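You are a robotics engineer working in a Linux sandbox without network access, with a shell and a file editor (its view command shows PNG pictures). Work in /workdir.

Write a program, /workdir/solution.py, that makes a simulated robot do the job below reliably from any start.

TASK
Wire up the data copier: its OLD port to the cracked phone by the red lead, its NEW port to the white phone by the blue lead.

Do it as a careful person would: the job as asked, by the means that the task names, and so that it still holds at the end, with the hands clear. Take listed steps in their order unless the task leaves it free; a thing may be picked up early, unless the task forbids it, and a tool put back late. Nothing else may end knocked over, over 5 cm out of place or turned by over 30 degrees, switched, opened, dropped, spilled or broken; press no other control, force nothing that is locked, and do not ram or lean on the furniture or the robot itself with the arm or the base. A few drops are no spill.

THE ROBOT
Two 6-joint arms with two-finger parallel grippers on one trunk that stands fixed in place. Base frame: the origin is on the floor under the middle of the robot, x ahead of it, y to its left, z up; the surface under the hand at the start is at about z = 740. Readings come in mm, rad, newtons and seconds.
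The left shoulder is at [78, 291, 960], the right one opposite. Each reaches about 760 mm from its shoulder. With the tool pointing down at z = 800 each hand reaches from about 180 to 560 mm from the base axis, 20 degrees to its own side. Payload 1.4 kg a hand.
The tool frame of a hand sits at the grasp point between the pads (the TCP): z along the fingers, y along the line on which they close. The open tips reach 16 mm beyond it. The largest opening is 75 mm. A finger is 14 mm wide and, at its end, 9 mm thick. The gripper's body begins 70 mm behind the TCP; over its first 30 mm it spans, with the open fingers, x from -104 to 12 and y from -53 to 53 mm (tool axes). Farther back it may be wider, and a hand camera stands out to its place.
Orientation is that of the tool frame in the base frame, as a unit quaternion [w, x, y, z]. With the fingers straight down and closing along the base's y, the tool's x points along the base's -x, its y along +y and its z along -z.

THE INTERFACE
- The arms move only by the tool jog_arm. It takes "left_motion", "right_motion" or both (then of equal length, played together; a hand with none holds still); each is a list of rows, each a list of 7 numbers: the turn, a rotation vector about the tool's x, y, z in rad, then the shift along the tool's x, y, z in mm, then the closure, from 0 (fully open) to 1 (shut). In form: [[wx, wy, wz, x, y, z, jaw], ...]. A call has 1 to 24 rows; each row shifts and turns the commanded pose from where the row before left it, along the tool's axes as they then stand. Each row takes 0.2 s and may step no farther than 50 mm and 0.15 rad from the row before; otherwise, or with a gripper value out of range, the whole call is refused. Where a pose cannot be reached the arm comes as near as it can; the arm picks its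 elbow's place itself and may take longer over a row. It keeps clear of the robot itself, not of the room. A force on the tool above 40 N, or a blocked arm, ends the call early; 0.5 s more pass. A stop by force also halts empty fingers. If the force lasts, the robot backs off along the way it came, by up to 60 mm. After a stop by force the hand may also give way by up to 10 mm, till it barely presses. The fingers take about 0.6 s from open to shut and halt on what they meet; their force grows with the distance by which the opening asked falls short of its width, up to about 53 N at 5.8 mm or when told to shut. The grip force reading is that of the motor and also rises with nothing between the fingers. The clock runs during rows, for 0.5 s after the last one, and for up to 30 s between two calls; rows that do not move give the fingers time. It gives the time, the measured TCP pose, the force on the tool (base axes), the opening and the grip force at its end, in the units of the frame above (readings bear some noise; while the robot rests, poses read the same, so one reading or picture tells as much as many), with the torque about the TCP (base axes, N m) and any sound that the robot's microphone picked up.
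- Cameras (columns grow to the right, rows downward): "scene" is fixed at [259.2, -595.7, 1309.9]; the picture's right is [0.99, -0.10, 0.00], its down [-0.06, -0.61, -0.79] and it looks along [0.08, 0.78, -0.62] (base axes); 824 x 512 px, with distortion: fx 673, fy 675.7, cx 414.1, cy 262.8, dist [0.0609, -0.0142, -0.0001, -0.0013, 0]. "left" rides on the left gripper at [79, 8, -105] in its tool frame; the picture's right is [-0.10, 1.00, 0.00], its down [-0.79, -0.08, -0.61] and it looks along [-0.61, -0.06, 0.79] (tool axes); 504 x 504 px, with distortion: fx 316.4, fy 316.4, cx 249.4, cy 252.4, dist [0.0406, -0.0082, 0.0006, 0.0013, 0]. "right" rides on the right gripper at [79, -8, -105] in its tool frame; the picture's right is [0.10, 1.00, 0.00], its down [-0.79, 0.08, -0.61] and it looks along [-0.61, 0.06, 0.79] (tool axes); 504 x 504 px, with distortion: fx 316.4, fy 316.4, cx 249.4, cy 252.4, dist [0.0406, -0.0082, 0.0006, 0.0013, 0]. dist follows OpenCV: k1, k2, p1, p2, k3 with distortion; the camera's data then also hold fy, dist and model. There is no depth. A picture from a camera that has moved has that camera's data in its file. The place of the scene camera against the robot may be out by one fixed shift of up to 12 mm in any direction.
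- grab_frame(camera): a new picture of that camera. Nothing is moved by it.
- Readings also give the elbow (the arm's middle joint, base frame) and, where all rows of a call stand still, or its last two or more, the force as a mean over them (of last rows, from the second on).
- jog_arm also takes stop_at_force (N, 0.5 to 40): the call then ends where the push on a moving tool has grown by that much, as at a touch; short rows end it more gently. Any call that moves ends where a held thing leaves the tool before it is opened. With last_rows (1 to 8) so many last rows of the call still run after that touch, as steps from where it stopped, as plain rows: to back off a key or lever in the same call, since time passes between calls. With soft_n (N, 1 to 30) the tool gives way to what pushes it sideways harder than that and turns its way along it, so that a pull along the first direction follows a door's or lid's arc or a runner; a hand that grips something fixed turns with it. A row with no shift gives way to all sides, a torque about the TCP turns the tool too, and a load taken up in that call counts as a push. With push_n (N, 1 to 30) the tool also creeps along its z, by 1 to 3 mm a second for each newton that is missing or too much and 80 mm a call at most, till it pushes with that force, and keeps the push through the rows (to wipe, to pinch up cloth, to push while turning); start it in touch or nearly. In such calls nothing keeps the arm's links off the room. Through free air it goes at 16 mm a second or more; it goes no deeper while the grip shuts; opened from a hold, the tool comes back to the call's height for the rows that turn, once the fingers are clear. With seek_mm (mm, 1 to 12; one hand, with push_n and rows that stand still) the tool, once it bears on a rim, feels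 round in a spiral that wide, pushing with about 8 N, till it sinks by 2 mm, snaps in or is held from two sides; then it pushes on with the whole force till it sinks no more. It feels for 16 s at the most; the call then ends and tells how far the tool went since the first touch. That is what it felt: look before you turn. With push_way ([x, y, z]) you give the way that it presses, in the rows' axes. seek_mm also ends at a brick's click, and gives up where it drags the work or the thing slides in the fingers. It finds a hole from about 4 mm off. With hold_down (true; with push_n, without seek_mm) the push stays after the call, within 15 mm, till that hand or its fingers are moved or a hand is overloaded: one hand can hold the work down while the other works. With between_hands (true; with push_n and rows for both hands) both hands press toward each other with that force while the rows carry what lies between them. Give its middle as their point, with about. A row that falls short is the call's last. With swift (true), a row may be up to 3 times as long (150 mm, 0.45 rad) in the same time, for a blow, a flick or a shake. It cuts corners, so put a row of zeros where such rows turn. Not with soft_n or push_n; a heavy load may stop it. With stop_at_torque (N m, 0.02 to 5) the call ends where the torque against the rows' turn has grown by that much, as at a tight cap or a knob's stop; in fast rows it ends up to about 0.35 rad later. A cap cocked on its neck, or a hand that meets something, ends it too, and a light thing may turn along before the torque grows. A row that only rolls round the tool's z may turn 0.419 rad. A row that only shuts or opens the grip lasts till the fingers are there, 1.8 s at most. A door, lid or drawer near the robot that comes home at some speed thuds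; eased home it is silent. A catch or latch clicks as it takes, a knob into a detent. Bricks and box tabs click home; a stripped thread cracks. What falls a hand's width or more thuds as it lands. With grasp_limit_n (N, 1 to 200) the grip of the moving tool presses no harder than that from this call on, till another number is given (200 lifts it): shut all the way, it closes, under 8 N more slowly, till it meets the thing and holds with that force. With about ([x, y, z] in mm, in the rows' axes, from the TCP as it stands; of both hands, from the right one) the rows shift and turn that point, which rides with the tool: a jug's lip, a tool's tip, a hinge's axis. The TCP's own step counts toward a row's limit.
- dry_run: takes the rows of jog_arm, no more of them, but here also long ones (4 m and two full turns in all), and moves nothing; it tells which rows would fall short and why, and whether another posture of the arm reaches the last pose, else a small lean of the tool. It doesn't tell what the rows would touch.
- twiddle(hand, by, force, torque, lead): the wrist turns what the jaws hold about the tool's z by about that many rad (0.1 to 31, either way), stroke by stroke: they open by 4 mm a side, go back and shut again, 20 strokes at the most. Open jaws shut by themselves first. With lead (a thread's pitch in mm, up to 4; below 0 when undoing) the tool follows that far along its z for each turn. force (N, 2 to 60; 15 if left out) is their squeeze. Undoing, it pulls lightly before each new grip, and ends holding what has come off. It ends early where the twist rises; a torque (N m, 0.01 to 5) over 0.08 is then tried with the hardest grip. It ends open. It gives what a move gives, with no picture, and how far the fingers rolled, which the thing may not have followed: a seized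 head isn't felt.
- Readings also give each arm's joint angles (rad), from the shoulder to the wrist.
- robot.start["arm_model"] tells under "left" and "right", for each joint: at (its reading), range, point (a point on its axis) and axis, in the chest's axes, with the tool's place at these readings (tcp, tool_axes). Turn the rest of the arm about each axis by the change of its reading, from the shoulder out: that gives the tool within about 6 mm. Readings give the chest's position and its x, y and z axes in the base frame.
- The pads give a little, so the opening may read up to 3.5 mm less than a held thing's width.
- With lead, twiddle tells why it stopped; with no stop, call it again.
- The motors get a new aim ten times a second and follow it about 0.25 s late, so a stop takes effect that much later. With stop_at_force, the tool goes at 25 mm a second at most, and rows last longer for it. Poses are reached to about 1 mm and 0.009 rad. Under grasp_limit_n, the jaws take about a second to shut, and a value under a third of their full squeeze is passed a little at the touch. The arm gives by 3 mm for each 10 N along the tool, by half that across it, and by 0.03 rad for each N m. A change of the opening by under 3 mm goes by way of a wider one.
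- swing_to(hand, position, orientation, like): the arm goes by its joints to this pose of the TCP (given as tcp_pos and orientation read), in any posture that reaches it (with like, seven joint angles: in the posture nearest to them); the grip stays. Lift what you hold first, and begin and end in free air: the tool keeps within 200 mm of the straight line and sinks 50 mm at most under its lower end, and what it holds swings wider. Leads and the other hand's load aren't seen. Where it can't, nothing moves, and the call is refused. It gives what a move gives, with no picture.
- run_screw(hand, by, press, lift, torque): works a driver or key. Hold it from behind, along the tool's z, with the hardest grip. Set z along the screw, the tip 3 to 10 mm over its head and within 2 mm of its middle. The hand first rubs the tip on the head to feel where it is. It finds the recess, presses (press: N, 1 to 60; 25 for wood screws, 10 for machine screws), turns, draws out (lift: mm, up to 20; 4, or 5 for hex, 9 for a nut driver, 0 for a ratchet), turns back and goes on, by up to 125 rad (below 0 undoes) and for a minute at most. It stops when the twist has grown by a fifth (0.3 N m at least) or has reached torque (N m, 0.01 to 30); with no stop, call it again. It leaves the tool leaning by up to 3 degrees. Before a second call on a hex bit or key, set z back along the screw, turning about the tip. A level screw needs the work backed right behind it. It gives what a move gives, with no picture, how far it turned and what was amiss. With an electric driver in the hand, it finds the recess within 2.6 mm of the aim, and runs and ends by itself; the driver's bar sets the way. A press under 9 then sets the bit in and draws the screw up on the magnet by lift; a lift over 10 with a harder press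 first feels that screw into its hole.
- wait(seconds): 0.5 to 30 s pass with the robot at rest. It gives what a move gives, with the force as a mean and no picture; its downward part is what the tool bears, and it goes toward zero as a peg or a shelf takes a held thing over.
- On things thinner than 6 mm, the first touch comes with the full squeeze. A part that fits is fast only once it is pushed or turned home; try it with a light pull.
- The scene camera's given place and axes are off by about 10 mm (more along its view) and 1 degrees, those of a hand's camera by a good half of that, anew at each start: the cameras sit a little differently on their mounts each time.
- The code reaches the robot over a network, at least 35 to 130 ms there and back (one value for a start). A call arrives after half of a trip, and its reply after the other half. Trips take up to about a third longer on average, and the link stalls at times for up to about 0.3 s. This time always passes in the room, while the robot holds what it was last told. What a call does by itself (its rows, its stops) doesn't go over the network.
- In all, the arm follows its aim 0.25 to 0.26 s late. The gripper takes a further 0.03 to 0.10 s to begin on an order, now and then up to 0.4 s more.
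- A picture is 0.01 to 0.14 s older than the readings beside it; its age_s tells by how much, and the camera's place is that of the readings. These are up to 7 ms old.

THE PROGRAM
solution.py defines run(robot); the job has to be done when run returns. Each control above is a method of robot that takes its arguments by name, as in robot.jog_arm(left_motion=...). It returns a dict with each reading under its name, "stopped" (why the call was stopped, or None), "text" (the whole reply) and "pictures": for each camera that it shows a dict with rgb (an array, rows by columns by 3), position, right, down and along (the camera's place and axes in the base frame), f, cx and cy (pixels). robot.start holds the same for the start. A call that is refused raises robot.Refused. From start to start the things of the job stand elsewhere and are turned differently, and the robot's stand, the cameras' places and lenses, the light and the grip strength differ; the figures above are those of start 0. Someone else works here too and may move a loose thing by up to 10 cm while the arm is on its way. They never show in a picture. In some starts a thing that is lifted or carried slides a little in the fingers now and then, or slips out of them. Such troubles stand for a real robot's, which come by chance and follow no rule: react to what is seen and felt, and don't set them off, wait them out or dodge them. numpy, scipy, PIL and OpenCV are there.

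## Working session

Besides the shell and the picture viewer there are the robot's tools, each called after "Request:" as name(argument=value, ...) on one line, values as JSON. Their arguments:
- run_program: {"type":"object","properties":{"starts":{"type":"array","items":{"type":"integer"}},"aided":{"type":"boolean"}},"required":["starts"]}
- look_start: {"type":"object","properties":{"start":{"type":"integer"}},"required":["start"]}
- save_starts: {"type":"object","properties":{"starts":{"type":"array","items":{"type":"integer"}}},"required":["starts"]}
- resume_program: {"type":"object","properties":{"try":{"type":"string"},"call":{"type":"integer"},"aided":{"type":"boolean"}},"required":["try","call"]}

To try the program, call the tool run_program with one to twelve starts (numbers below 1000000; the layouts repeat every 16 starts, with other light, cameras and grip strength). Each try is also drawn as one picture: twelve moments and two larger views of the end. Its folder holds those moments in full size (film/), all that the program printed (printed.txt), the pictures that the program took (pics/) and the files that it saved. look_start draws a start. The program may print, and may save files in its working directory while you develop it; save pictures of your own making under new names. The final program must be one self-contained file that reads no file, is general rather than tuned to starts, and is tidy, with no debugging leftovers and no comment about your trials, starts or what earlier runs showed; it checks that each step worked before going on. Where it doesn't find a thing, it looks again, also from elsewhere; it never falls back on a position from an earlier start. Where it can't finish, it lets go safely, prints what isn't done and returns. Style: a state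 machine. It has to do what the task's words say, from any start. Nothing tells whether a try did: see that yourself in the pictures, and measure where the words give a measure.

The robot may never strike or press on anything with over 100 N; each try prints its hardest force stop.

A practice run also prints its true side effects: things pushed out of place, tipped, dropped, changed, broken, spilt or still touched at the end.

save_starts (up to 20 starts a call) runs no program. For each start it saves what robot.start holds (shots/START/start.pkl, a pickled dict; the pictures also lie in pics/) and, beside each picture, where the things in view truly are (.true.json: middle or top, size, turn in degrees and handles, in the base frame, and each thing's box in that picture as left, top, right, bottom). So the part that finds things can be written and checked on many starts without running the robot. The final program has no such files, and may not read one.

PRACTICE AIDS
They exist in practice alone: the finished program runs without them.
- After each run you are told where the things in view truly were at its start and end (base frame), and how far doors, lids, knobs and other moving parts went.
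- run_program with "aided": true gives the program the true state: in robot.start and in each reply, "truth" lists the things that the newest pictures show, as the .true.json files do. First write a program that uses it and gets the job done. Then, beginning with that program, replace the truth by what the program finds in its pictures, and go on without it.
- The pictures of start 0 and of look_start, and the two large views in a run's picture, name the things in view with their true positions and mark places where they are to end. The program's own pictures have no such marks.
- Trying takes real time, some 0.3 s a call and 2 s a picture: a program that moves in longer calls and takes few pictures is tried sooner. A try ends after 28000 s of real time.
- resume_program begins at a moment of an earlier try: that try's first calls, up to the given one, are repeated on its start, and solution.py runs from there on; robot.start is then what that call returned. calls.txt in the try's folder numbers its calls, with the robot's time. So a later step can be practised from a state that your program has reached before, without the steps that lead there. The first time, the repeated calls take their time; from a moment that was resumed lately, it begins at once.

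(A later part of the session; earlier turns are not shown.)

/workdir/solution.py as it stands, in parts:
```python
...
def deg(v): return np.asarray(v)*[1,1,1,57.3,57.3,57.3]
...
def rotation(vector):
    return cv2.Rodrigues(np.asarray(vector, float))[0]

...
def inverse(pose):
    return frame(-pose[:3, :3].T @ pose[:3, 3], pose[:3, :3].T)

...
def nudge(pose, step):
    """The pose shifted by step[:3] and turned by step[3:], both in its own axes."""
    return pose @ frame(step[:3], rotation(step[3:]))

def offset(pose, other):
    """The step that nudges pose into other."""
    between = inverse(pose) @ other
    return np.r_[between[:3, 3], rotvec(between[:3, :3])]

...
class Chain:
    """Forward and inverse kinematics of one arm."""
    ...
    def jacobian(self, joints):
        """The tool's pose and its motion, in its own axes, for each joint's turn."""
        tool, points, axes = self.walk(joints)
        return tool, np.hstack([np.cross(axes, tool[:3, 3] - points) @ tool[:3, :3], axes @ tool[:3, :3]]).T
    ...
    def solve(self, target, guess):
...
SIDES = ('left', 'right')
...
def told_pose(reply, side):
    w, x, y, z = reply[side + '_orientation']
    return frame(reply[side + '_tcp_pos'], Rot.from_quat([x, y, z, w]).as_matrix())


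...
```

```bash
cd /workdir && cat > calls.py <<'EOF'
import sys,pickle,glob,numpy as np
from solution import *
run=glob.glob(f'runs/{int(sys.argv[1]):03d}_*')[0];L=pickle.load(open(run+'/log.pkl','rb'))
a,b=int(sys.argv[2]),int(sys.argv[3]);R=rotation((0,0,-np.pi/4));last=None
for i,(n,r) in enumerate(L):
    if n!='jog_arm':continue
    side='left' if 'left_motion' in r['args'] else 'right';rows=np.array(r['args'][side+'_motion'])
    T=told_pose(r,side)
    if a<=i<=b:
        print(i,side[0],len(rows),'t',round(r['t'],1),'cmd',R.T@T[:3,:3]@rows[:,3:6].sum(0),(rows[:,:3].sum(0)*57.3),'moved',R.T@(T[:3,3]-last[:3,3]),deg(offset(last,T))[3:],'F',R.T@r[side+'_contact_force'],'Tq',(R.T@r[side+'_ft_torque']*10).round(),(r['stopped'] or '')[:22],r.get('heard',''))
    last=T
EOF
python3 calls.py 8 30 49; python3 - <<'EOF'
import pickle
L=pickle.load(open('/workdir/runs/008_start3/log.pkl','rb'))
print(L[44][1]['text'][:1500])
EOF
cat e3r.py; grep -n "def press" -A22 e1.py
```

```text
30 l 1 t 44.7 cmd [ 3.4  0.4 -0.9] [ 0.1 -0.3 -0.1] moved [ 3.9  0.1 -1.4] [ 0.   0.1 -0. ] F [-8.4 -0.8  0.5] Tq [ 0. -1.  0.]  
32 l 4 t 47.0 cmd [22.5  0.7 12.9] [-0.2 -5.2 -0.2] moved [4.2 1.6 1.1] [ 0.  -0.8  0.1] F [-9.1  0.  -0.9] Tq [0. 0. 0.]  
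34 l 1 t 48.9 cmd [ 0.5  2.9 -1.2] [-0.1  0.3 -0.2] moved [0.2 0.2 1.1] [ 0.2  0.  -0.1] F [-4.2  0.1  1.3] Tq [0. 1. 0.]  
36 l 4 t 51.4 cmd [40.8  0.5 27. ] [ -0.7 -10.   -0.1] moved [ 4.9  1.3 -1.1] [-0.2 -1.1  0. ] F [-15.9  -0.1   1.3] Tq [-0. -0. -0.]  
38 l 3 t 53.5 cmd [45.3 -1.2 19.5] [-0.7 -8.  -0.1] moved [ 1.1 -0.4  2.6] [ 0.   1.5 -0. ] F [-25.6   0.6   0.5] Tq [ 0. -1.  0.]  
39 l 4 t 54.9 cmd [-101.1   -1.4  -50.6] [ 1.7 22.9  0.4] moved [-1.2 -1.3 -4.1] [ 0.3  1.2 -0.1] F [-8.5 -0.6  2.3] Tq [ 1. -1.  1.]  
41 l 8 t 58.5 cmd [130.5   1.5  78. ] [ -2.  -30.7  -0.5] moved [-1.2  0.8  3.1] [-0.1 -0.2  0.1] F [-5.  -0.8 -3.5] Tq [ 0.  2. -0.] stopped in row 8 (left 
42 l 1 t 59.4 cmd [ 4.  -0.3 -2.1] [-0.2 -0.6 -0.2] moved [ 0.5  0.2 -0.2] [-0.1  0.3 -0.2] F [-6.9 -0.5  1. ] Tq [ 0. -3. -0.]  
44 l 11 t 63.5 cmd [170.9   0.8 100.2] [ -2.6 -39.2  -1.2] moved [-0.4 -0.3  0.2] [-0.2 -0.4  0.2] F [-4.2  0.3 -2.7] Tq [-0.  2.  0.] stopped in row 11 (lef 
45 l 1 t 64.3 cmd [ 4.6  0.6 -1.3] [-0.1 -0.5 -0.4] moved [ 1.   0.7 -1.4] [-0.  -0.3 -0.1] F [-5.1 -0.7  2.3] Tq [ 0. -1. -0.]  
47 l 13 t 68.4 cmd [202.8   1.7 109.7] [ -2.9 -45.4  -1.3] moved [-5.6 -0.8  6.6] [ 0.1  1.5 -0.2] F [-5.7  0.4 -0.4] Tq [0. 4. 0.] stopped in row 13 (lef 
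48 l 1 t 69.2 cmd [ 9.5  0.4 -6.5] [-0.4 -1.7  0. ] moved [ 3.1  1.4 -4.4] [-0.1 -0.8  0.1] F [-11.2   0.1   4.7] Tq [ 0. -1.  0.]  
t: 63.5
left_tcp_pos: [453.3, -124.4, 796.2]
left_orientation: [0.216, 0.405, 0.884, -0.086]
left_contact_force: [-2.8, 3.2, -2.7]
left_ft_torque: [0.09, 0.13, 0.01]
left_width: 15.6
left_gripper_force: 58.1
left_joint angles: [0.829, 1.141, 0.0, 0.827, 0.702, 1.58, -0.033]
left_elbow: [235.3, 110.3, 1068.7]
right_tcp_pos: [51.0, -677.1, 1022.7]
right_orientation: [0.097, 0.709, 0.69, -0.103]
right_contact_force: [-0.4, 0.7, -0.6]
right_ft_torque: [-0.02, -0.01, 0.02]
right_width: 75.0
right_gripper_force: 0.0
right_joint angles: [-1.593, 0.34, 0.0, 1.239, 1.281, 1.576, 0.003]
right_elbow: [58.1, -409.3, 1209.1]
left joints allow a turn about the tool's z of: [2.094, -2.094]
chest position: [-0.1, -0.3, 961.7]
chest axes: [[1.0, -0.0001, -0.0001], [0.0001, 1.0, 0.0], [0.0001, 0.0, 1.0]]
stops so far: 2
stopped in row 11 (left hand): the arm was blocked (hand on something outside); the commanded pose is now the measured one
def state(robot,hand,tag):
    w=hand.world;ch=w.chain;r=hand.reply;q=w.joints;T,J=ch.jacobian(q);qc=ch.solve(hand.command,q)[0]
    F=r.get('left_mean force',r['left_contact_force'])
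    wr=np.r_[T[:3,:3].T@F,T[:3,:3].T@r['left_ft_torque']*1000]
    robot.say(tag,'t',r['t'],'rel',deg(rel(hand))[[0,1,2,4]].round(1),'e',((qc-q)*1000).round(0),'tau',(-J.T@wr/1000).round(2)[:5],'F',(np.array(F)@w.poses['copier'][:3,:3]).round(1))
def run(robot):
    robot=Spy(robot)
    try:
        hand=Hand(robot,'left');pic=survey(robot,hand)
        n='wide red plug'
        find(robot,hand,pic,n)
        grasp(robot,hand,n,28*DEGREE)
        for x in(-25,-10):
            hand.move(aim(hand,x,-14),mm=20);see(robot,hand,x)
        hand.world.follow=lambda j,o:setattr(hand.world,'joints',j)
        def still(k=2):
            for i in range(k):hand.note(robot.wait(seconds=1));state(robot,hand,' wait')
            for i in range(k):hand.jog([[0,0,0,0,0,0,1]]*2);state(robot,hand,' zero')
        for F in(2,5):
            press(hand,-4,-14,0,0);state(robot,hand,'-4');still(1)
            press(hand,1.5,-14,0,F);state(robot,hand,f'F{F}');still()
            press(hand,1.5,-14,0,0);state(robot,hand,f'F0');still(1)
            press(hand,-15,-14,0,0);state(robot,hand,'-15');still(1)
        press(hand,1.5,-14,0,12);state(robot,hand,f'F12');still(1)
        press(hand,-15,-14,0,0);state(robot,hand,'-15');still(1)
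        for x in(5,10,15,20,10,0,-15):
            press(hand,x,-14,0,0);state(robot,hand,f'x{x}')
    finally: robot.save()
7:def press(hand,x,y,z,F,pitch=0,yaw=0,n=3,rest=0,fy=0,fz=0):
8-    w=hand.world;name=w.held;d,p=PORTS[name];port=w.poses[d]@frame(p)
9-    tip=w.poses[name]@frame((PLUGS[name][0].shell_length,0,0))
10-    goal=port@frame((x,y,z),rotation((0,pitch*DEGREE,yaw*DEGREE)))@inverse(tip)
11-    q,_=w.joints_for(goal);T,J=w.chain.jacobian(q+w.joint_error)
12-    f=goal[:3,:3].T@port[:3,:3]@np.array([F,fy,fz]);tau=J.T@np.r_[f,np.cross(tip[:3,3],f)]
13-    qc=q+tau/STIFF;q0=w.chain.solve(hand.command,w.joints)[0]
14-    n=max(n,int(np.abs(qc-q0).max()/.05)+1)
15-    P=[hand.command]+[w.chain.pose(q0+(qc-q0)*(i+1)/n) for i in range(n)];P+=[P[-1]]*rest
16-    st=hand.jog(rows_along(P[0],P[1:],hand.jaw));hand.command=P[-1];hand.reply['qc']=qc;hand.reply['qg']=q
17-    if st:hand.robot.say('STOPPED',st);hand.command=w.chain.pose(w.joints)
18-    extra=[l for l in hand.reply['text'].split('\n') if not l.startswith(('left','right','chest','t:','truth'))]
19-    if extra:hand.robot.say(str(extra)[:200])
20-def glance(robot,hand,tag,pic=True):
21-    w=hand.world;n=w.held;d,p=PORTS[n];a=deg(rel(hand));q=None
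22-    if pic:
23-        pic=hand.picture();w.loosen(n,spread((.3,.05,.3),(.1,1,.1)));q=w.fit(pic,[*DEVICES,n,'hand']);q=q[d],q[n]
24-    robot.say(tag,'t',hand.reply['t'],'pre',a[:3].round(1),'rel',deg(rel(hand)).round(1),'F',(np.array(hand.reply['left_contact_force'])@w.poses[d][:3,:3]).round(1),'H',w.poses[n][:3,3].round(1),pitch(w.poses[n]).round(1),q and q[1])
25-LYING=spread((6,6,0.5),(2,2,12))
26-def survey(robot,hand):
27-    park(robot)
28-    for c in('right','scene','left'):
29-        p=Picture(robot.start['pictures'][c]);G=copier_guesses(p,p.told)
```

```bash
cd /workdir && python3 show.py 8 left "[8,14,17,20]" 4 0.8; cat show.py
```

```text
import sys,pickle,cv2,numpy as np,glob
def pics(run,cam):
    L=pickle.load(open(glob.glob(f'/workdir/runs/{run}*')[0]+'/log.pkl','rb'))
    return [(i,t,r['pictures'][cam]) for i,(t,r) in enumerate(L) if cam in r.get('pictures',{})]
def sheet(ims,cols,out):
    while len(ims)%cols: ims.append(np.zeros_like(ims[0]))
    cv2.imwrite(out,np.vstack([np.hstack(ims[i:i+cols]) for i in range(0,len(ims),cols)]))
if __name__=='__main__':
    run,cam,sel=sys.argv[1:4]; cols=int(sys.argv[4]); sc=float(sys.argv[5]); crop=eval(sys.argv[6]) if len(sys.argv)>6 else None
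    P=pics(run,cam); ims=[]
    for k in eval(sel):
        if k>=len(P): continue
        i,t,p=P[k]; im=p['rgb'][:,:,::-1]
        if crop: im=im[crop[1]:crop[3],crop[0]:crop[2]]
        im=cv2.resize(im,None,fx=sc,fy=sc,interpolation=cv2.INTER_CUBIC if sc>1 else cv2.INTER_AREA)
        cv2.putText(im,f'{k} {t}',(5,20),0,.6,(0,255,255),2); ims.append(im)
    sheet(ims,cols,'/workdir/tmp/a.png')Traceback (most recent call last):
  File "/workdir/show.py", line 10, in <module>
    P=pics(run,cam); ims=[]
  File "/workdir/show.py", line 3, in pics
    L=pickle.load(open(glob.glob(f'/workdir/runs/{run}*')[0]+'/log.pkl','rb'))
                       ~~~~~~~~~~~~~~~~~~~~~~~~~~~~~~~~~~^^^
IndexError: list index out of range
```

```bash
cd /workdir && python3 show.py 008 left "[14,17,18,21]" 4 2 "(150,120,350,330)"; tail -30 runs/006_start0/printed.txt | cut -c1-220
```

```text
(no output)
```

View /workdir/tmp/a.png

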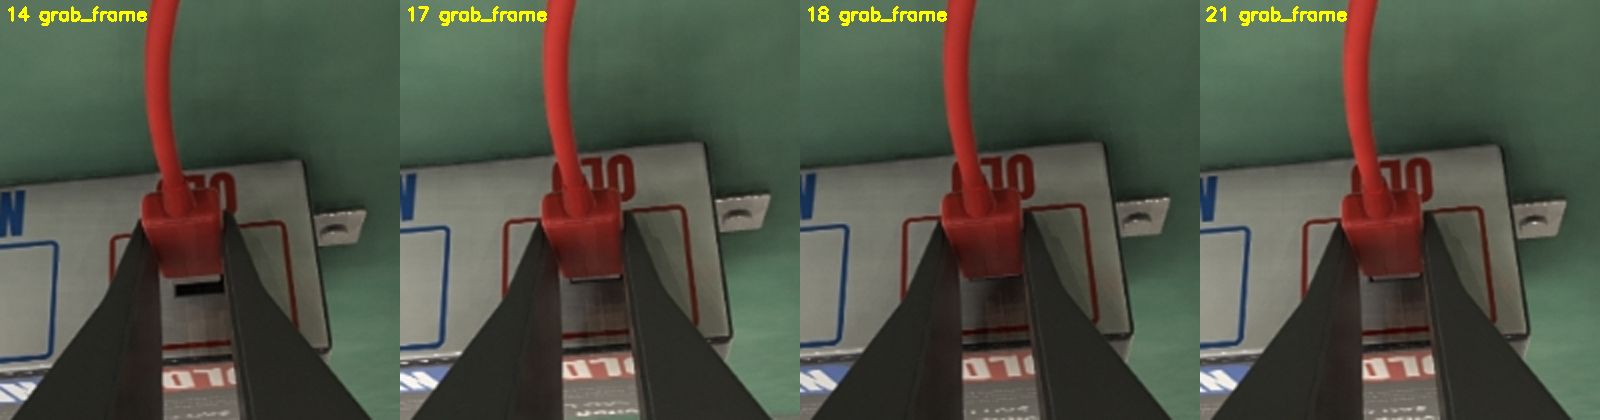

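```bash
cd /workdir && ls runs/006_start0 runs/007_start0; cat e2r.py; tail -32 runs/006_start0/*.txt | grep -v "^$" | cut -c1-200 | tail -70
```

```text
runs/006_start0:
calls.txt
dev.txt
film
film.png
log.pkl
pics
printed.txt
solution.py

runs/007_start0:
calls.txt
dev.txt
film
film.png
log.pkl
pics
printed.txt
solution.py
def run(robot):
    robot=Spy(robot)
    try:
        hand=Hand(robot,'left');pic=survey(robot,hand)
        n='wide red plug'
        find(robot,hand,pic,n)
        grasp(robot,hand,n,28*DEGREE)
        for x in(-25,-10):
            hand.move(aim(hand,x,-10),mm=20);see(robot,hand,x)
        for x in(-6,-3):
            press(hand,x,-10,0,0);glance(robot,hand,x)
        for F in(0,2,4,6,9,12,15,18,12,6,3,0):
            press(hand,0,-10,0,F);glance(robot,hand,f'F{F}')
        for x in(-6,-6,-3,-3):
            press(hand,x,0,0,0);glance(robot,hand,x)
        for F in(0,2,4,6,9,12,15,18,12,6,0):
            press(hand,0 if F<5 else 6,0,0,F);glance(robot,hand,f'F{F}')
        robot.say(truth(robot,n))
        for F in(-2,-4,-6):
            press(hand,6,0,0,F);glance(robot,hand,f'F{F}')
        robot.grab_frame(camera='scene')
    finally: robot.save()tail: option used in invalid context -- 3
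```

```bash
cd /workdir && tail -n 34 runs/006_start0/dev.txt | cut -c1-190; python3 calls.py 6 58 90 | cut -c1-200; python3 show.py 006 left "[26,28,30,31,32,35]" 6 1.4 "(150,120,350,330)"
```

```text
c52 p25 ['stops so far: 4']
c53 p26 -3 t 58.2 pre [ 2.9  0.  -0.9] rel [ 3.  -0.3 -0.4  0.1 -2.2 -0.1] F [-5.3 -1.2 -1.8] H [-12.5  -1.5  21.5] 27.4 (12, 1.0)
c54 p26 ['stops so far: 4']
c55 p27 F0 t 60.0 pre [ 2.9 -0.5 -0.1] rel [ 3.1 -0.3 -0.3  0.1 -2.1 -0.1] F [-5.2 -1.7 -2. ] H [-12.5  -1.5  21.5] 27.1 (11, 0.97)
c56 p27 ['stops so far: 4']
c57 p28 F2 t 61.6 pre [4.8 1.  0.1] rel [ 4.3 -0.  -0.2  0.  -2.   0. ] F [-6.3 -1.1 -5.5] H [-12.6  -1.5  21.6] 26.8 (10, 1.0)
c58 p28 ['stops so far: 4']
c59 p29 F4 t 63.2 pre [5.2 0.3 0.1] rel [ 4.5 -0.  -0.2 -0.2 -2.  -0. ] F [-8.3 -1.1  0. ] H [-12.6  -1.5  21.6] 26.4 (10, 1.0)
c60 p29 ['stops so far: 4']
c61 p30 F6 t 64.9 pre [6.6 1.2 0.4] rel [ 5.9  0.1 -0.2 -0.2 -1.  -0. ] F [-8.2 -2.2 -2.5] H [-12.6  -1.4  21.6] 26.2 (8, 1.0)
c62 p30 ['stops so far: 4']
c63 p31 F9 t 66.7 pre [8.  1.  0.2] rel [ 7.   0.2 -0.2 -0.2 -1.1 -0.2] F [-12.1  -0.9  -2.3] H [-12.6  -1.4  21.7] 26.0 (8, 1.0)
c64 p31 STOPPED stopped in row 3 (left hand): the arm was blocked; the commanded pose is now the measured one
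c64 p31 ['stops so far: 5', 'stopped in row 3 (left hand): the arm was blocked; the commanded pose is now the measured one']
c65 p32 F12 t 68.9 pre [ 3.6 -1.8 -1.5] rel [ 6.2  0.1 -0.1 -0.2 -0.7 -0.1] F [ 0.2 -0.5 -0.5] H [-12.7  -1.4  21.7] 25.9 (8, 1.0)
c66 p32 STOPPED stopped in row 6 (left hand): the arm was blocked; the commanded pose is now the measured one
c66 p32 ['stops so far: 6', 'stopped in row 6 (left hand): the arm was blocked; the commanded pose is now the measured one']
c67 p33 F15 t 71.8 pre [ 9.5  0.  -0.3] rel [ 9.5  0.3 -0.1 -0.1 -0.9 -0.1] F [ 1.1  0.2 -0.9] H [-12.5  -1.4  21.9] 26.1 (11, 0.91)
c68 p33 STOPPED stopped in row 8 (left hand): the arm was blocked; the commanded pose is now the measured one
c68 p33 ['heard: snap', 'stops so far: 7', 'stopped in row 8 (left hand): the arm was blocked; the commanded pose is now the measured one']
c69 p34 F18 t 75.0 pre [10.9  0.6  0. ] rel [11.2  0.3 -0.1  0.3 -1.4 -0.1] F [-1.4 -0.5 -0.6] H [-12.4  -1.5  22.2] 26.0 (13, 0.77)
c70 p34 ['stops so far: 7']
c71 p35 F12 t 77.2 pre [14.5  1.   2.9] rel [11.9  0.1  3.9  0.6 -2.1 -0.1] F [-15.   -1.4  -2.4] H [-12.5  -1.6  22.4] 26.0 (18, 0.89)
c72 p35 ['stops so far: 7']
c73 p36 F6 t 79.0 pre [10.3 -0.9  1.4] rel [11.6  0.2 -0.4  0.2 -1.1  0.1] F [-11.3  -0.2  -1.9] H [-12.6  -1.6  22.6] 25.9 (13, 0.85)
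c74 p36 ['stops so far: 7']
c75 p37 F0 t 81.0 pre [10.5  1.  -0.4] rel [11.7  0.1 -0.3  0.1 -2.5  0.1] F [-2.6 -0.6 -2.2] H [-12.7  -1.7  22.7] 25.7 (13, 0.85)
c75 p37 ([458.0, -59.0, 779.0], -135.0, 90, [774.0, 784.0])
c76 p37 ['stops so far: 7']
c77 p38 F-2 t 82.7 pre [11.2 -2.1 -1.3] rel [11.8 -0.  -0.5  0.1 -1.4 -0.1] F [-2.9  0.3 -2.9] H [-12.8  -1.8  22.9] 25.6 (13, 0.85)
c78 p38 ['stops so far: 7']
c79 p39 F-4 t 84.4 pre [11.  -0.6 -0.3] rel [11.8 -0.1 -0.5  0.2 -1.4 -0.1] F [ 9.5  0.4 -2.2] H [-12.8  -1.8  23. ] 25.5 (13, 0.85)
c80 p39 ['stops so far: 7']
c81 p40 F-6 t 86.1 pre [ 9.6 -1.7 -1.5] rel [11.9 -0.1 -0.5  0.2 -1.3 -0.1] F [ 8.5  0.8 -2.5] H [-12.9  -1.9  23.1] 25.3 (13, 0.85)
58 l 3 t 63.2 cmd [13.8  1.   9.4] [-0.2 -2.9 -0.1] moved [-0.1  2.   0.9] [ 0.   0.1 -0. ] F [-8.3 -0.8  0. ] Tq [-0.  2.  0.]  
60 l 3 t 64.9 cmd [20.  -0.   8.5] [-0.2 -3.   0.1] moved [ 3.5 -1.1  1. ] [-0.2  1.2  0.2] F [-8.3 -1.9 -2.5] Tq [ 0.  1. -0.]  
62 l 3 t 66.7 cmd [20.9  0.5 13.7] [-0.4 -4.5  0.1] moved [1.1 0.8 0.1] [0.1 0.1 0.1] F [-12.2  -0.6  -2.3] Tq [ 0.  2. -0.]  
64 l 3 t 68.9 cmd [21.9  0.5 13. ] [-0.3 -4.7  0. ] moved [-3.6 -2.5 -2.3] [ 0.7  1.1 -0.1] F [ 0.2 -0.5 -0.5] Tq [ 0.  1. -0.] stopped in row 3 (left 
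66 l 6 t 71.8 cmd [100.4   0.7  66.5] [ -1.3 -22.8   0. ] moved [ 3.6  0.6 -0.1] [-0.2 -0.4 -0.1] F [ 1.1  0.1 -0.9] Tq [ 0.  1. -0.] stopped in row 6 (left 
68 l 8 t 75.0 cmd [118.3   0.2  80.3] [ -1.4 -27.3   0. ] moved [ 2.2 -0.1  0.1] [-0.5 -0.4  0.2] F [-1.4 -0.4 -0.6] Tq [-0.  0.  0.] stopped in row 8 (left snap
70 l 5 t 77.2 cmd [74.6  0.2 54.7] [ -0.6 -17.4  -0.2] moved [2.3 0.1 1.7] [-0.3 -0.5  0. ] F [-15.   -1.   -2.4] Tq [0. 2. 0.]  
72 l 3 t 79.0 cmd [-39.5   0.6 -25.9] [ 0.5  9.3 -0.1] moved [-0.6 -0.6  0.1] [ 0.4  0.7 -0.2] F [-11.3   0.1  -1.9] Tq [-0.  0. -0.]  
74 l 3 t 81.0 cmd [-47.5  -1.7 -22.9] [0.3 9.3 0.2] moved [-2.5  0.2 -1.7] [ 0.1 -1.  -0.1] F [-2.6 -0.5 -2.2] Tq [-0. -0.  0.]  
76 l 3 t 82.7 cmd [-8.2  0.8 -8.2] [ 0.4  3.5 -0.2] moved [ 0.1 -1.8 -0.2] [0.3 1.2 0.2] F [-2.9  0.4 -2.9] Tq [-1. -1. -0.]  
78 l 3 t 84.4 cmd [-13.2  -2.2  -9.2] [0.2 3.3 0.1] moved [-1.1 -0.1  0. ] [-0.1  0.1  0. ] F [ 9.5  0.1 -2.2] Tq [ 0.  0. -0.]  
80 l 3 t 86.1 cmd [-13.5  -0.4  -7.8] [ 0.2  3.4 -0.1] moved [-0.2 -1.2  0.6] [ 0.2  0.7 -0. ] F [ 8.6  0.5 -2.5] Tq [-0. -1. -0.]  
```

View /workdir/tmp/a.png

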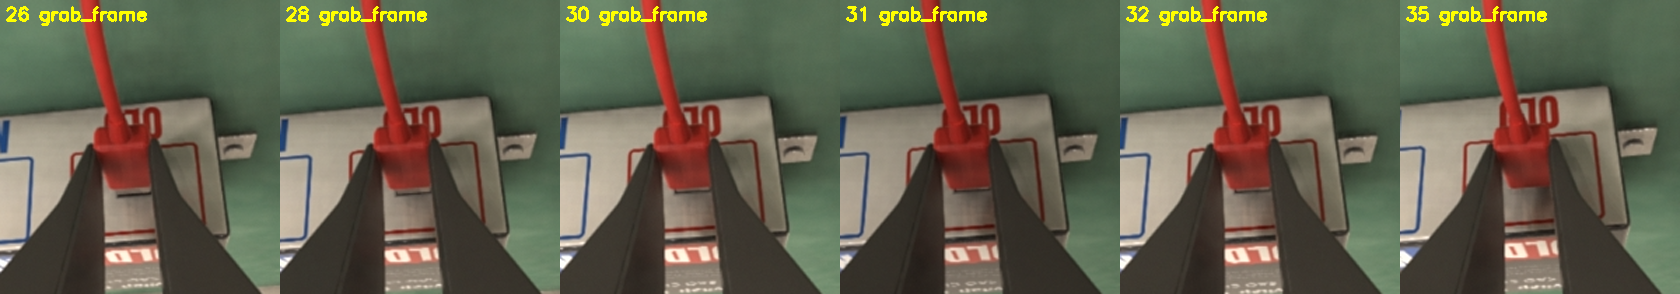

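```bash
cd /workdir && cat > torq.py <<'EOF'
import sys,pickle,glob,numpy as np
from solution import *
run=glob.glob(f'runs/{int(sys.argv[1]):03d}_*')[0];L=pickle.load(open(run+'/log.pkl','rb'))
a,b=int(sys.argv[2]),int(sys.argv[3]);R=rotation((0,0,-np.pi/4));st=L[0][1]
ch={s:Chain(st,s) for s in SIDES};cmd={s:told_pose(st,s) for s in SIDES}
np.set_printoptions(precision=2)
for i,(n,r) in enumerate(L):
    if n!='jog_arm':continue
    s='left' if 'left_motion' in r['args'] else 'right';rows=np.array(r['args'][s+'_motion'])
    for w in rows:cmd[s]=nudge(cmd[s],np.roll(w[:6],3))
    T=told_pose(r,s);q=np.array(r[s+'_joint angles'])[ch[s].live];P,J=ch[s].jacobian(q)
    if r['stopped']:cmd[s]=T;continue
    if a<=i<=b:
        qc=ch[s].solve(cmd[s]@inverse(T)@P,q)[0]
        tau=-J.T@np.r_[T[:3,:3].T@r[s+'_contact_force'],T[:3,:3].T@r[s+'_ft_torque']*1000]/1000
        ke=(qc-q)*[80,80,80,10,10,10];W=np.linalg.solve(J.T,ke*1000)
        print(i,'Ke',ke[:5],'tau',tau[:5],'F(Ke)',(R.T@T[:3,:3]@W[:3]).round(),(R.T@T[:3,:3]@W[3:]/1000)[1:],'F',-(R.T@r[s+'_contact_force']).round(),'fk',offset(T,P)[:3].round(1))
EOF
python3 torq.py 8 20 49; echo; python3 torq.py 6 22 81
```

```text
20 Ke [ 0.13 -1.08 -1.75  0.19 -0.  ] tau [ 0.25 -0.59 -0.21  0.06 -0.08] F(Ke) [10.  0.  4.] [2.8  0.05] F [-0. -0.  1.] fk [-2.6 -0.4 -2.2]
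22 Ke [ 0.02 -0.41 -0.79  0.14  0.03] tau [-0.16 -0.78 -1.38 -1.05  0.04] F(Ke) [ 6. -0.  2.] [1.66 0.04] F [4. 0. 0.] fk [-1.9  0.1 -2.9]
24 Ke [-0.26  0.95 -1.3   0.07 -0.04] tau [ 0.15 -0.46 -1.   -0.79 -0.06] F(Ke) [16. -0.  1.] [ 3.93 -0.04] F [ 3. -0. -0.] fk [-0.2 -0.   0.2]
26 Ke [-0.07  0.97 -2.38  0.25 -0.02] tau [-0.09  0.23 -0.43 -0.52  0.  ] F(Ke) [28. -1.  2.] [6.97 0.05] F [ 3. -0. -1.] fk [ 0.6 -1.6 -1.7]
28 Ke [-0.21  0.93 -2.17  0.22 -0.05] tau [ 0.31 -0.71 -1.28 -1.01 -0.1 ] F(Ke) [28. -1.  3.] [7.05 0.03] F [ 4. -1. -0.] fk [-0.8 -1.3 -2.1]
30 Ke [-0.31  0.01 -0.39  0.04 -0.07] tau [-0.64 -1.05 -2.21 -1.85  0.16] F(Ke) [5. 1. 1.] [ 1.16 -0.1 ] F [ 8.  1. -0.] fk [-0.8  0.2 -2.6]
32 Ke [-0.27 -0.48 -1.29 -0.56 -0.06] tau [-0.2  -2.01 -2.9  -2.19  0.03] F(Ke) [9. 0. 1.] [ 1.54 -0.05] F [ 9. -0.  1.] fk [-0.6 -1.  -1.6]
34 Ke [-0.54  0.48 -2.61 -0.46 -0.02] tau [-0.03 -0.03 -0.84 -0.94 -0.01] F(Ke) [30. -0.  2.] [ 6.58 -0.01] F [ 4. -0. -1.] fk [-0.4 -0.5 -0.8]
36 Ke [-0.57 -1.62 -3.26 -1.67 -0.  ] tau [-0.4  -1.85 -4.09 -3.53  0.14] F(Ke) [18.  0.  2.] [ 2.68 -0.03] F [16.  0. -1.] fk [-0.7 -1.1 -2.4]
38 Ke [-0.53  0.2  -9.31 -2.81  0.07] tau [-0.24 -3.76 -6.67 -5.8   0.02] F(Ke) [108.  -4.   9.] [23.    0.33] F [26. -1. -0.] fk [-1.3 -0.2  0.1]
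39 Ke [-0.21  0.74 -1.83 -0.02 -0.01] tau [-0.45  0.03 -1.42 -1.7  -0.01] F(Ke) [31. -1.  3.] [7.43 0.  ] F [ 8.  1. -2.] fk [-1.   0.3 -3.7]
42 Ke [ 0.09  0.24  0.47 -0.24  0.02] tau [-0.46 -0.32 -1.28 -1.28  0.11] F(Ke) [-7.  0. -2.] [-1.9  -0.01] F [ 7.  0. -1.] fk [-1.7 -0.2 -1.5]
45 Ke [ 0.02  1.46 -2.79  0.12  0.02] tau [-0.55  0.6  -0.51 -0.88  0.12] F(Ke) [47. -2.  4.] [11.49  0.22] F [ 5.  1. -2.] fk [-1.  -0.3 -2.3]
48 Ke [ 0.21  1.83 -2.54 -0.06  0.05] tau [-0.2   0.89 -1.47 -2.2   0.03] F(Ke) [46. -2.  3.] [10.87  0.22] F [11. -0. -5.] fk [-1.1 -0.7 -1.1]

22 Ke [-0.04  0.21 -0.69  0.12  0.02] tau [-0.46 -0.63 -0.67 -0.34  0.16] F(Ke) [ 6. -0.  1.] [1.44 0.06] F [1. 1. 1.] fk [-1.4 -0.1  0.9]
24 Ke [-0.02 -0.93 -0.16 -0.32 -0.03] tau [ 0.16 -0.49 -1.23 -0.82 -0.07] F(Ke) [-3.  0.  1.] [-0.96 -0.04] F [ 4. -0. -0.] fk [-0.4  0.3  0.2]
26 Ke [-0.17 -1.25 -0.77 -0.76 -0.04] tau [-0.57 -0.76 -0.47 -0.11  0.2 ] F(Ke) [-2.  0.  1.] [-1.04 -0.08] F [0. 1. 2.] fk [0.8 0.9 0.8]
28 Ke [ 0.39 -1.34 -1.91 -1.13  0.02] tau [-0.89 -1.83 -3.67 -2.38  0.22] F(Ke) [ 4. -1.  1.] [-0.04  0.05] F [10.  2.  0.] fk [-1.1 -0.6  1. ]
38 Ke [ 0.48 -2.17 -4.67 -2.01 -0.11] tau [-0.42 -3.46 -6.92 -4.51  0.15] F(Ke) [16. -1.  3.] [2.   0.17] F [19.  1.  1.] fk [0.2 0.8 0.8]
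40 Ke [ 0.32 -0.88 -3.13 -0.84 -0.04] tau [-0.09 -2.55 -4.01 -2.48  0.07] F(Ke) [15. -1.  3.] [2.69 0.14] F [10.  0.  2.] fk [-1.   1.4  0.7]
42 Ke [ 0.26 -0.61 -1.54 -0.45 -0.03] tau [-0.29 -1.11 -2.76 -1.89  0.11] F(Ke) [ 6. -1.  2.] [1.13 0.11] F [ 8.  1. -0.] fk [-0.5 -0.4  1.5]
44 Ke [ 0.52 -0.53  0.44  0.08  0.02] tau [ 0.39 -1.22 -2.63 -1.73 -0.13] F(Ke) [-4. -1.  1.] [-0.85  0.09] F [ 8. -1.  0.] fk [-0.6  0.9  0.9]
46 Ke [-0.07 -1.03  0.32  0.39 -0.01] tau [-0.92 -0.27 -0.35 -0.23  0.3 ] F(Ke) [-4.  0.  3.] [-0.31 -0.03] F [1. 2. 0.] fk [-1.9  0.3  1.3]
48 Ke [-0.23 -0.91 -0.19  0.47 -0.04] tau [-0.21 -0.07  0.18  0.12  0.07] F(Ke) [-1.  1.  3.] [ 0.67 -0.06] F [-1.  0.  0.] fk [-2.   0.7  1.4]
50 Ke [-0.24 -0.15 -1.46  0.52 -0.04] tau [-0.22 -1.21 -1.66 -0.97  0.05] F(Ke) [10.  1.  3.] [ 3.14 -0.03] F [4. 1. 1.] fk [-1.2  0.4  1.3]
52 Ke [-0.19 -0.24 -1.09  0.49  0.  ] tau [-0.49 -1.73 -2.41 -1.38  0.17] F(Ke) [8. 1. 3.] [2.49 0.03] F [5. 1. 2.] fk [-1.   0.9  1.5]
54 Ke [-0.11  0.68 -2.61  0.57  0.01] tau [-0.74 -1.84 -2.47 -1.41  0.21] F(Ke) [21.  1.  3.] [5.59 0.12] F [5. 2. 2.] fk [-0.9  0.2  1.1]
56 Ke [-0.12 -0.34 -1.8   0.05 -0.01] tau [-0.38 -3.81 -3.96 -2.    0.13] F(Ke) [11.  1.  3.] [ 2.71 -0.  ] F [6. 1. 6.] fk [0.  1.7 1.3]
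58 Ke [ 0.12 -0.28 -3.17 -0.32  0.02] tau [-0.28 -1.43 -2.99 -2.05  0.09] F(Ke) [19.  0.  3.] [4.25 0.09] F [ 8.  1. -0.] fk [-0.8 -0.1  2.3]
60 Ke [-0.13 -0.47 -3.48 -0.98 -0.05] tau [-0.88 -2.63 -3.66 -2.22  0.26] F(Ke) [19.  1.  2.] [3.54 0.04] F [8. 2. 2.] fk [0.3 1.6 1.8]
62 Ke [ 0.08 -1.19 -4.44 -1.58 -0.  ] tau [-0.11 -3.19 -4.94 -3.15  0.03] F(Ke) [21.  0.  3.] [3.51 0.11] F [12.  1.  2.] fk [-0.5  1.3  2. ]
70 Ke [-0.15 -2.23 -4.7  -2.08 -0.15] tau [-0.26 -3.72 -5.92 -3.86  0.06] F(Ke) [18.  1.  4.] [ 2.27 -0.  ] F [15.  1.  2.] fk [-1.6  1.4  0.1]
72 Ke [-0.28 -0.72 -2.57 -1.04 -0.08] tau [ 0.21 -2.7  -4.32 -2.76 -0.02] F(Ke) [12.  1.  1.] [ 1.85 -0.03] F [11. -0.  2.] fk [0.2 0.6 1.4]
74 Ke [ 0.08 -0.89  0.17  0.43  0.02] tau [-0.17 -1.49 -1.54 -0.76  0.08] F(Ke) [-3. -0.  3.] [-0.04  0.  ] F [3. 0. 2.] fk [-1.1  1.4  0.8]
76 Ke [-0.38  0.08  0.12  0.72  0.01] tau [ 0.2  -1.84 -1.78 -0.82  0.01] F(Ke) [2. 1. 2.] [ 1.29 -0.03] F [ 3. -0.  3.] fk [-1.   1.   1.1]
78 Ke [-0.11  0.78  0.49  1.14  0.01] tau [-0.13  0.32  2.44  2.    0.05] F(Ke) [3. 0. 1.] [1.99 0.01] F [-10.  -0.   2.] fk [-1.6  0.7  1. ]
80 Ke [-0.26  0.44  2.75  1.36  0.01] tau [ 0.14  0.12  2.12  1.86 -0.01] F(Ke) [-13.   0.  -0.] [-1.75 -0.06] F [-9. -0.  2.] fk [0.3 0.5 1.4]
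```

```bash
cd /workdir && grep -E " (F[0-9]+|-6|-3) t " runs/006_start0/dev.txt | head -22 | cut -c1-130; grep -vE "stops so|wait|zero" runs/007_start0/dev.txt | tail -n 22 | cut -c1-170;  grep -A4 -E " F(5|12) " runs/007_start0/dev.txt | cut -c1-170 | grep -v stops
```

```text
c19 p9 -6 t 23.7 pre [-5.7 -9.5 -1.4] rel [-5.9 -9.1 -1.9  0.  -0.2 -0.1] F [-2.3  0.4  1.1] H [-11.6  -1.6  20.7] 28.7 (18, 0.91)
c21 p10 -3 t 25.4 pre [-4.2 -9.3 -1.8] rel [ -3.5 -10.   -1.6   0.   -0.2  -0.1] F [-0.7 -0.4  0.3] H [-11.6  -1.6  20.8] 28.7 (17
c23 p11 F0 t 27.2 pre [  0.1 -10.3  -0. ] rel [-0.6 -9.9 -1.2  0.  -0.3 -0.1] F [-1.1 -0.9 -0.9] H [-11.7  -1.6  20.9] 28.6 (17, 0
c25 p12 F2 t 29.0 pre [ 2.  -9.1 -0.2] rel [  1.5 -10.   -0.2  -0.1  -0.3   0. ] F [-3.8  0.2  0.1] H [-11.7  -1.6  21.1] 28.7 (17
c27 p13 F4 t 30.7 pre [ 1.3 -9.2 -0.9] rel [  1.6 -10.   -0.8  -0.1  -0.4   0.1] F [ 0.  -1.  -1.6] H [-11.8  -1.6  21.2] 28.6 (17
c29 p14 F6 t 32.3 pre [ 2.5 -8.1  0.4] rel [  1.6 -10.   -0.7  -0.1  -0.4   0. ] F [-10.2  -2.2  -0.5] H [-11.9  -1.6  21.4] 28.5 
c31 p15 F9 t 34.5 pre [ -9.2 -11.9  -5.2] rel [ -7.1 -10.2  -4.4  -0.1   1.6   0. ] F [ 0.1 -0.1 -0.7] H [-11.9  -1.6  21.4] 28.4 
c33 p16 F12 t 37.4 pre [-10.5  -8.6  -6.3] rel [-10.3 -10.   -5.9   0.1   2.2  -0. ] F [-0.4  0.4  0.5] H [-11.8  -1.5  21.3] 28.4
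c35 p17 F15 t 40.4 pre [-10.1  -8.4  -5.8] rel [-9.1 -9.3 -4.9  0.3  1.8 -0. ] F [-0.8 -0.2  0.1] H [-11.8  -1.6  21.4] 28.4 (20, 
c37 p18 F18 t 43.7 pre [-13.5  -8.1  -5.8] rel [-13.5  -8.3  -6.7   0.1   2.8  -0. ] F [-1.9 -1.  -0.7] H [-11.8  -1.5  21.4] 28.5
c39 p19 F12 t 46.1 pre [ 6.6 -3.2  3. ] rel [ 6.2 -2.4  2.6  0.7 -2.2  0.4] F [-19.   -1.7  -0.9] H [-11.9  -1.6  21.6] 28.2 (16, 
c41 p20 F6 t 48.0 pre [ 4.4 -5.8  2.2] rel [ 2.  -6.9  0.5  0.3 -0.7  0.1] F [-9.5 -0.6 -1.9] H [-12.   -1.6  21.7] 28.6 (17, 0.94
c43 p21 F3 t 49.7 pre [ 1.  -7.9 -0.6] rel [ 2.  -6.9  0.4  0.4 -0.6  0.1] F [-8.3 -1.   0.4] H [-12.   -1.5  21.8] 28.7 (17, 1.0)
c45 p22 F0 t 51.5 pre [ 1.7 -5.8 -0.3] rel [ 2.  -6.8  0.3  0.4 -0.6  0.1] F [-7.6  0.4 -0.1] H [-12.   -1.5  21.8] 28.7 (17, 0.94
c47 p23 -6 t 53.2 pre [ 2.9  0.4 -0.3] rel [ 2.9 -0.4 -0.8  0.2 -2.  -0. ] F [-0.5 -1.9 -0.2] H [-12.3  -1.5  21.6] 28.5 (12, 1.0)
c49 p24 -6 t 54.8 pre [ 2.9  0.2 -0.7] rel [ 3.  -0.4 -0.6  0.2 -2.3  0. ] F [ 1.1 -0.3 -0.3] H [-12.5  -1.5  21.6] 28.2 (12, 1.0)
c51 p25 -3 t 56.5 pre [ 2.1 -0.1 -1.1] rel [ 3.  -0.3 -0.4  0.1 -2.3  0.1] F [-3.5 -0.7 -1.2] H [-12.5  -1.5  21.5] 27.8 (12, 1.0)
c53 p26 -3 t 58.2 pre [ 2.9  0.  -0.9] rel [ 3.  -0.3 -0.4  0.1 -2.2 -0.1] F [-5.3 -1.2 -1.8] H [-12.5  -1.5  21.5] 27.4 (12, 1.0)
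c55 p27 F0 t 60.0 pre [ 2.9 -0.5 -0.1] rel [ 3.1 -0.3 -0.3  0.1 -2.1 -0.1] F [-5.2 -1.7 -2. ] H [-12.5  -1.5  21.5] 27.1 (11, 0.97
c57 p28 F2 t 61.6 pre [4.8 1.  0.1] rel [ 4.3 -0.  -0.2  0.  -2.   0. ] F [-6.3 -1.1 -5.5] H [-12.6  -1.5  21.6] 26.8 (10, 1.0)
c59 p29 F4 t 63.2 pre [5.2 0.3 0.1] rel [ 4.5 -0.  -0.2 -0.2 -2.  -0. ] F [-8.3 -1.1  0. ] H [-12.6  -1.5  21.6] 26.4 (10, 1.0)
c61 p30 F6 t 64.9 pre [6.6 1.2 0.4] rel [ 5.9  0.1 -0.2 -0.2 -1.  -0. ] F [-8.2 -2.2 -2.5] H [-12.6  -1.4  21.6] 26.2 (8, 1.0)
c13 p6   held (31, 0.81) [-10.24  -1.66  21.87] 28.25 world [388.71  19.32 774.4 ] [-151.52    0.57   -0.54] true None
c15 p7   held (17, 0.94) [-10.29  -1.63  22.05] 28.31 world [420.32 -52.99 785.24] [-137.1    -0.23   -0.22] true None
c15 p7 -25 (526, 0.89) rel [-21.7  -11.94   6.53  -0.22  -0.23  -0.61] F [-3.0, 3.3, 1.0] 15.3
c17 p8   held (16, 1.0) [-10.35  -1.63  22.11] 28.68 world [428.97 -64.36 783.45] [-136.94    0.22    0.08] true None
c17 p8 -10 (628, 0.89) rel [ -7.48 -13.47   4.56   0.08   0.22  -0.48] F [-1.9, 2.3, -0.3] 15.3
c18 p8 -4 t 24.3 rel [ -1.9 -13.5   4.6   0.2] e [  2.  -1.  24. -26.   4.   5.] tau [ 0.09  0.21 -0.32 -0.31 -0.01] F [-1.9  0.2  0.9]
c21 p8 F2 t 29.0 rel [  2.  -13.8   1.   -0.4] e [  0.  -0. -15. -33.  -0.   2.] tau [ 0.16 -0.59 -0.91 -0.55 -0.05] F [-2.2  0.3 -0.5]
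c26 p8 F0 t 35.2 rel [  0.8 -14.2  -0.4   0. ] e [ 0.  1. -3.  1.  2.  2.] tau [-0.03  0.67  0.63  0.25 -0.01] F [1.  0.  1.2]
c29 p8 -15 t 38.9 rel [-16.3 -14.4  -6.    0.6] e [ -0. -14.   3.   0.   2.  -0.] tau [-0.31 -0.01  0.56  0.42  0.14] F [ 2.3 -0.5 -0.7]
c32 p8 -4 t 43.5 rel [ -2.3 -13.6   5.1  -0.2] e [  2.   6.  10. -12.   4.   2.] tau [ 0.61 -0.99 -1.8  -1.1  -0.19] F [-4.8  1.  -0.7]
c35 p8 F5 t 47.2 rel [  2.1 -13.3   5.7   0.4] e [   0.   -8.    0. -135.   -3.    1.] tau [-0.04 -1.29 -3.18 -2.21  0.02] F [-9.7 -0.3  0.3]
c40 p8 F0 t 53.5 rel [  1.6 -12.6   4.5   0.3] e [  2.   4.  15. -24.  -1.   0.] tau [-0.44  0.73  1.19  0.69  0.16] F [ 3.1 -0.8  0.7]
c43 p8 -15 t 58.0 rel [-14.8 -14.5  -5.4   0.5] e [ -2. -16.   8.   0.  -3.  -2.] tau [ 0.45 -0.15  1.21  0.94 -0.15] F [ 5.3  1.1 -1.8]
c46 p8 F12 t 63.0 rel [  4.2 -11.5  12.5  -0.5] e [   3.   -8.  -36. -273.   -8.    1.] tau [ 0.18 -3.04 -5.57 -3.64 -0.09] F [-14.8  -0.2  -1.7]
c49 p8 -15 t 67.1 rel [-16.1 -13.5  -1.2   0.7] e [  2.  -7.  13. -19.   2.  -2.] tau [-0.14  0.21  0.99  0.67  0.08] F [ 3.5 -0.2 -0.5]
c52 p8 x5 t 70.8 rel [  1.7 -13.5   1.3   1. ] e [  2.   2.  11. -30.   4.   0.] tau [-0.55 -0.1  -0.83 -0.65  0.18] F [-3.2 -1.1  0.7]
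c53 p8 x10 t 72.0 rel [  1.8 -13.2   0.1   2.2] e [  3.   2.  14. -55.   2.  -2.] tau [ 0.41 -0.58 -1.6  -1.16 -0.13] F [-5.2  0.6  0.4]
c54 p8 x15 t 73.2 rel [  1.7 -13.1  -2.9   3.3] e [  3.   1.   9. -67.   2.   1.] tau [-0.04 -0.4  -1.29 -1.    0.01] F [-4.3 -0.2  0.6]
c55 p8 x20 t 74.3 rel [  2.1 -13.1  -3.8   4.2] e [  3.   4.   6. -83.   2.   1.] tau [ 0.76 -0.85 -1.66 -1.15 -0.24] F [-4.8  1.3 -0.2]
c56 p8 x10 t 75.5 rel [  2.2 -15.2  -7.    2.6] e [ -1. -17.  21. -50.   2.  -2.] tau [-0.01 -0.03  1.38  1.13  0.02] F [ 6.   0.2 -1.7]
c57 p8 x0 t 76.7 rel [ -1.  -14.3  -1.8   1. ] e [  0. -11.  20. -26.   2.  -2.] tau [-0.35 -0.05  0.57  0.47  0.14] F [ 2.5 -0.6 -0.8]
c58 p8 x-15 t 77.9 rel [-15.1 -14.5  -1.7   0.9] e [ -0. -13.  23. -26.   2.  -2.] tau [ 0.22 -0.16  0.18  0.17 -0.09] F [ 1.2  0.4 -0.6]
c35 p8 F5 t 47.2 rel [  2.1 -13.3   5.7   0.4] e [   0.   -8.    0. -135.   -3.    1.] tau [-0.04 -1.29 -3.18 -2.21  0.02] F [-9.7 -0.3  0.3]
c36 p8  wait t 48.8 rel [  2.3 -13.3   6.2   0.3] e [   0.   -7.    0. -135.   -3.    1.] tau [ 0.22 -0.91 -2.23 -1.55 -0.08] F [-6.8  0.2  0.2]
c37 p8  wait t 50.4 rel [  2.3 -13.3   6.2   0.3] e [   0.   -7.    0. -135.   -3.    1.] tau [ 0.15 -0.97 -2.29 -1.6  -0.05] F [-6.8  0.1  0.1]
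c38 p8  zero t 51.3 rel [  2.3 -13.3   6.2   0.3] e [   0.   -7.    0. -135.   -3.    1.] tau [ 0.14 -0.91 -2.09 -1.41 -0.06] F [-6.2  0.  -0. ]
c39 p8  zero t 52.3 rel [  2.3 -13.3   6.2   0.3] e [   0.   -7.    0. -135.   -3.    1.] tau [ 0.   -0.65 -2.07 -1.5   0.  ] F [-6.8 -0.2  0.7]
--
c46 p8 F12 t 63.0 rel [  4.2 -11.5  12.5  -0.5] e [   3.   -8.  -36. -273.   -8.    1.] tau [ 0.18 -3.04 -5.57 -3.64 -0.09] F [-14.8  -0.2  -1.7]
c47 p8  wait t 64.6 rel [  4.  -11.3  12.3  -0.2] e [   3.  -11.  -29. -282.   -9.   -1.] tau [ 0.06 -1.8  -4.51 -3.23 -0.04] F [-13.6  -0.3   0.6]
c48 p8  zero t 65.6 rel [  4.  -11.3  12.3  -0.2] e [   3.  -11.  -29. -282.   -9.   -1.] tau [ 0.14 -1.4  -3.95 -2.86 -0.06] F [-12.5  -0.1   0.9]
c49 p8 -15 t 67.1 rel [-16.1 -13.5  -1.2   0.7] e [  2.  -7.  13. -19.   2.  -2.] tau [-0.14  0.21  0.99  0.67  0.08] F [ 3.5 -0.2 -0.5]
c50 p8  wait t 68.7 rel [-15.7 -13.5  -1.5   0.7] e [  2.  -9.  15. -19.   2.  -2.] tau [ 0.07 -0.09  0.34  0.28 -0.02] F [ 1.6  0.2 -0.6]
```

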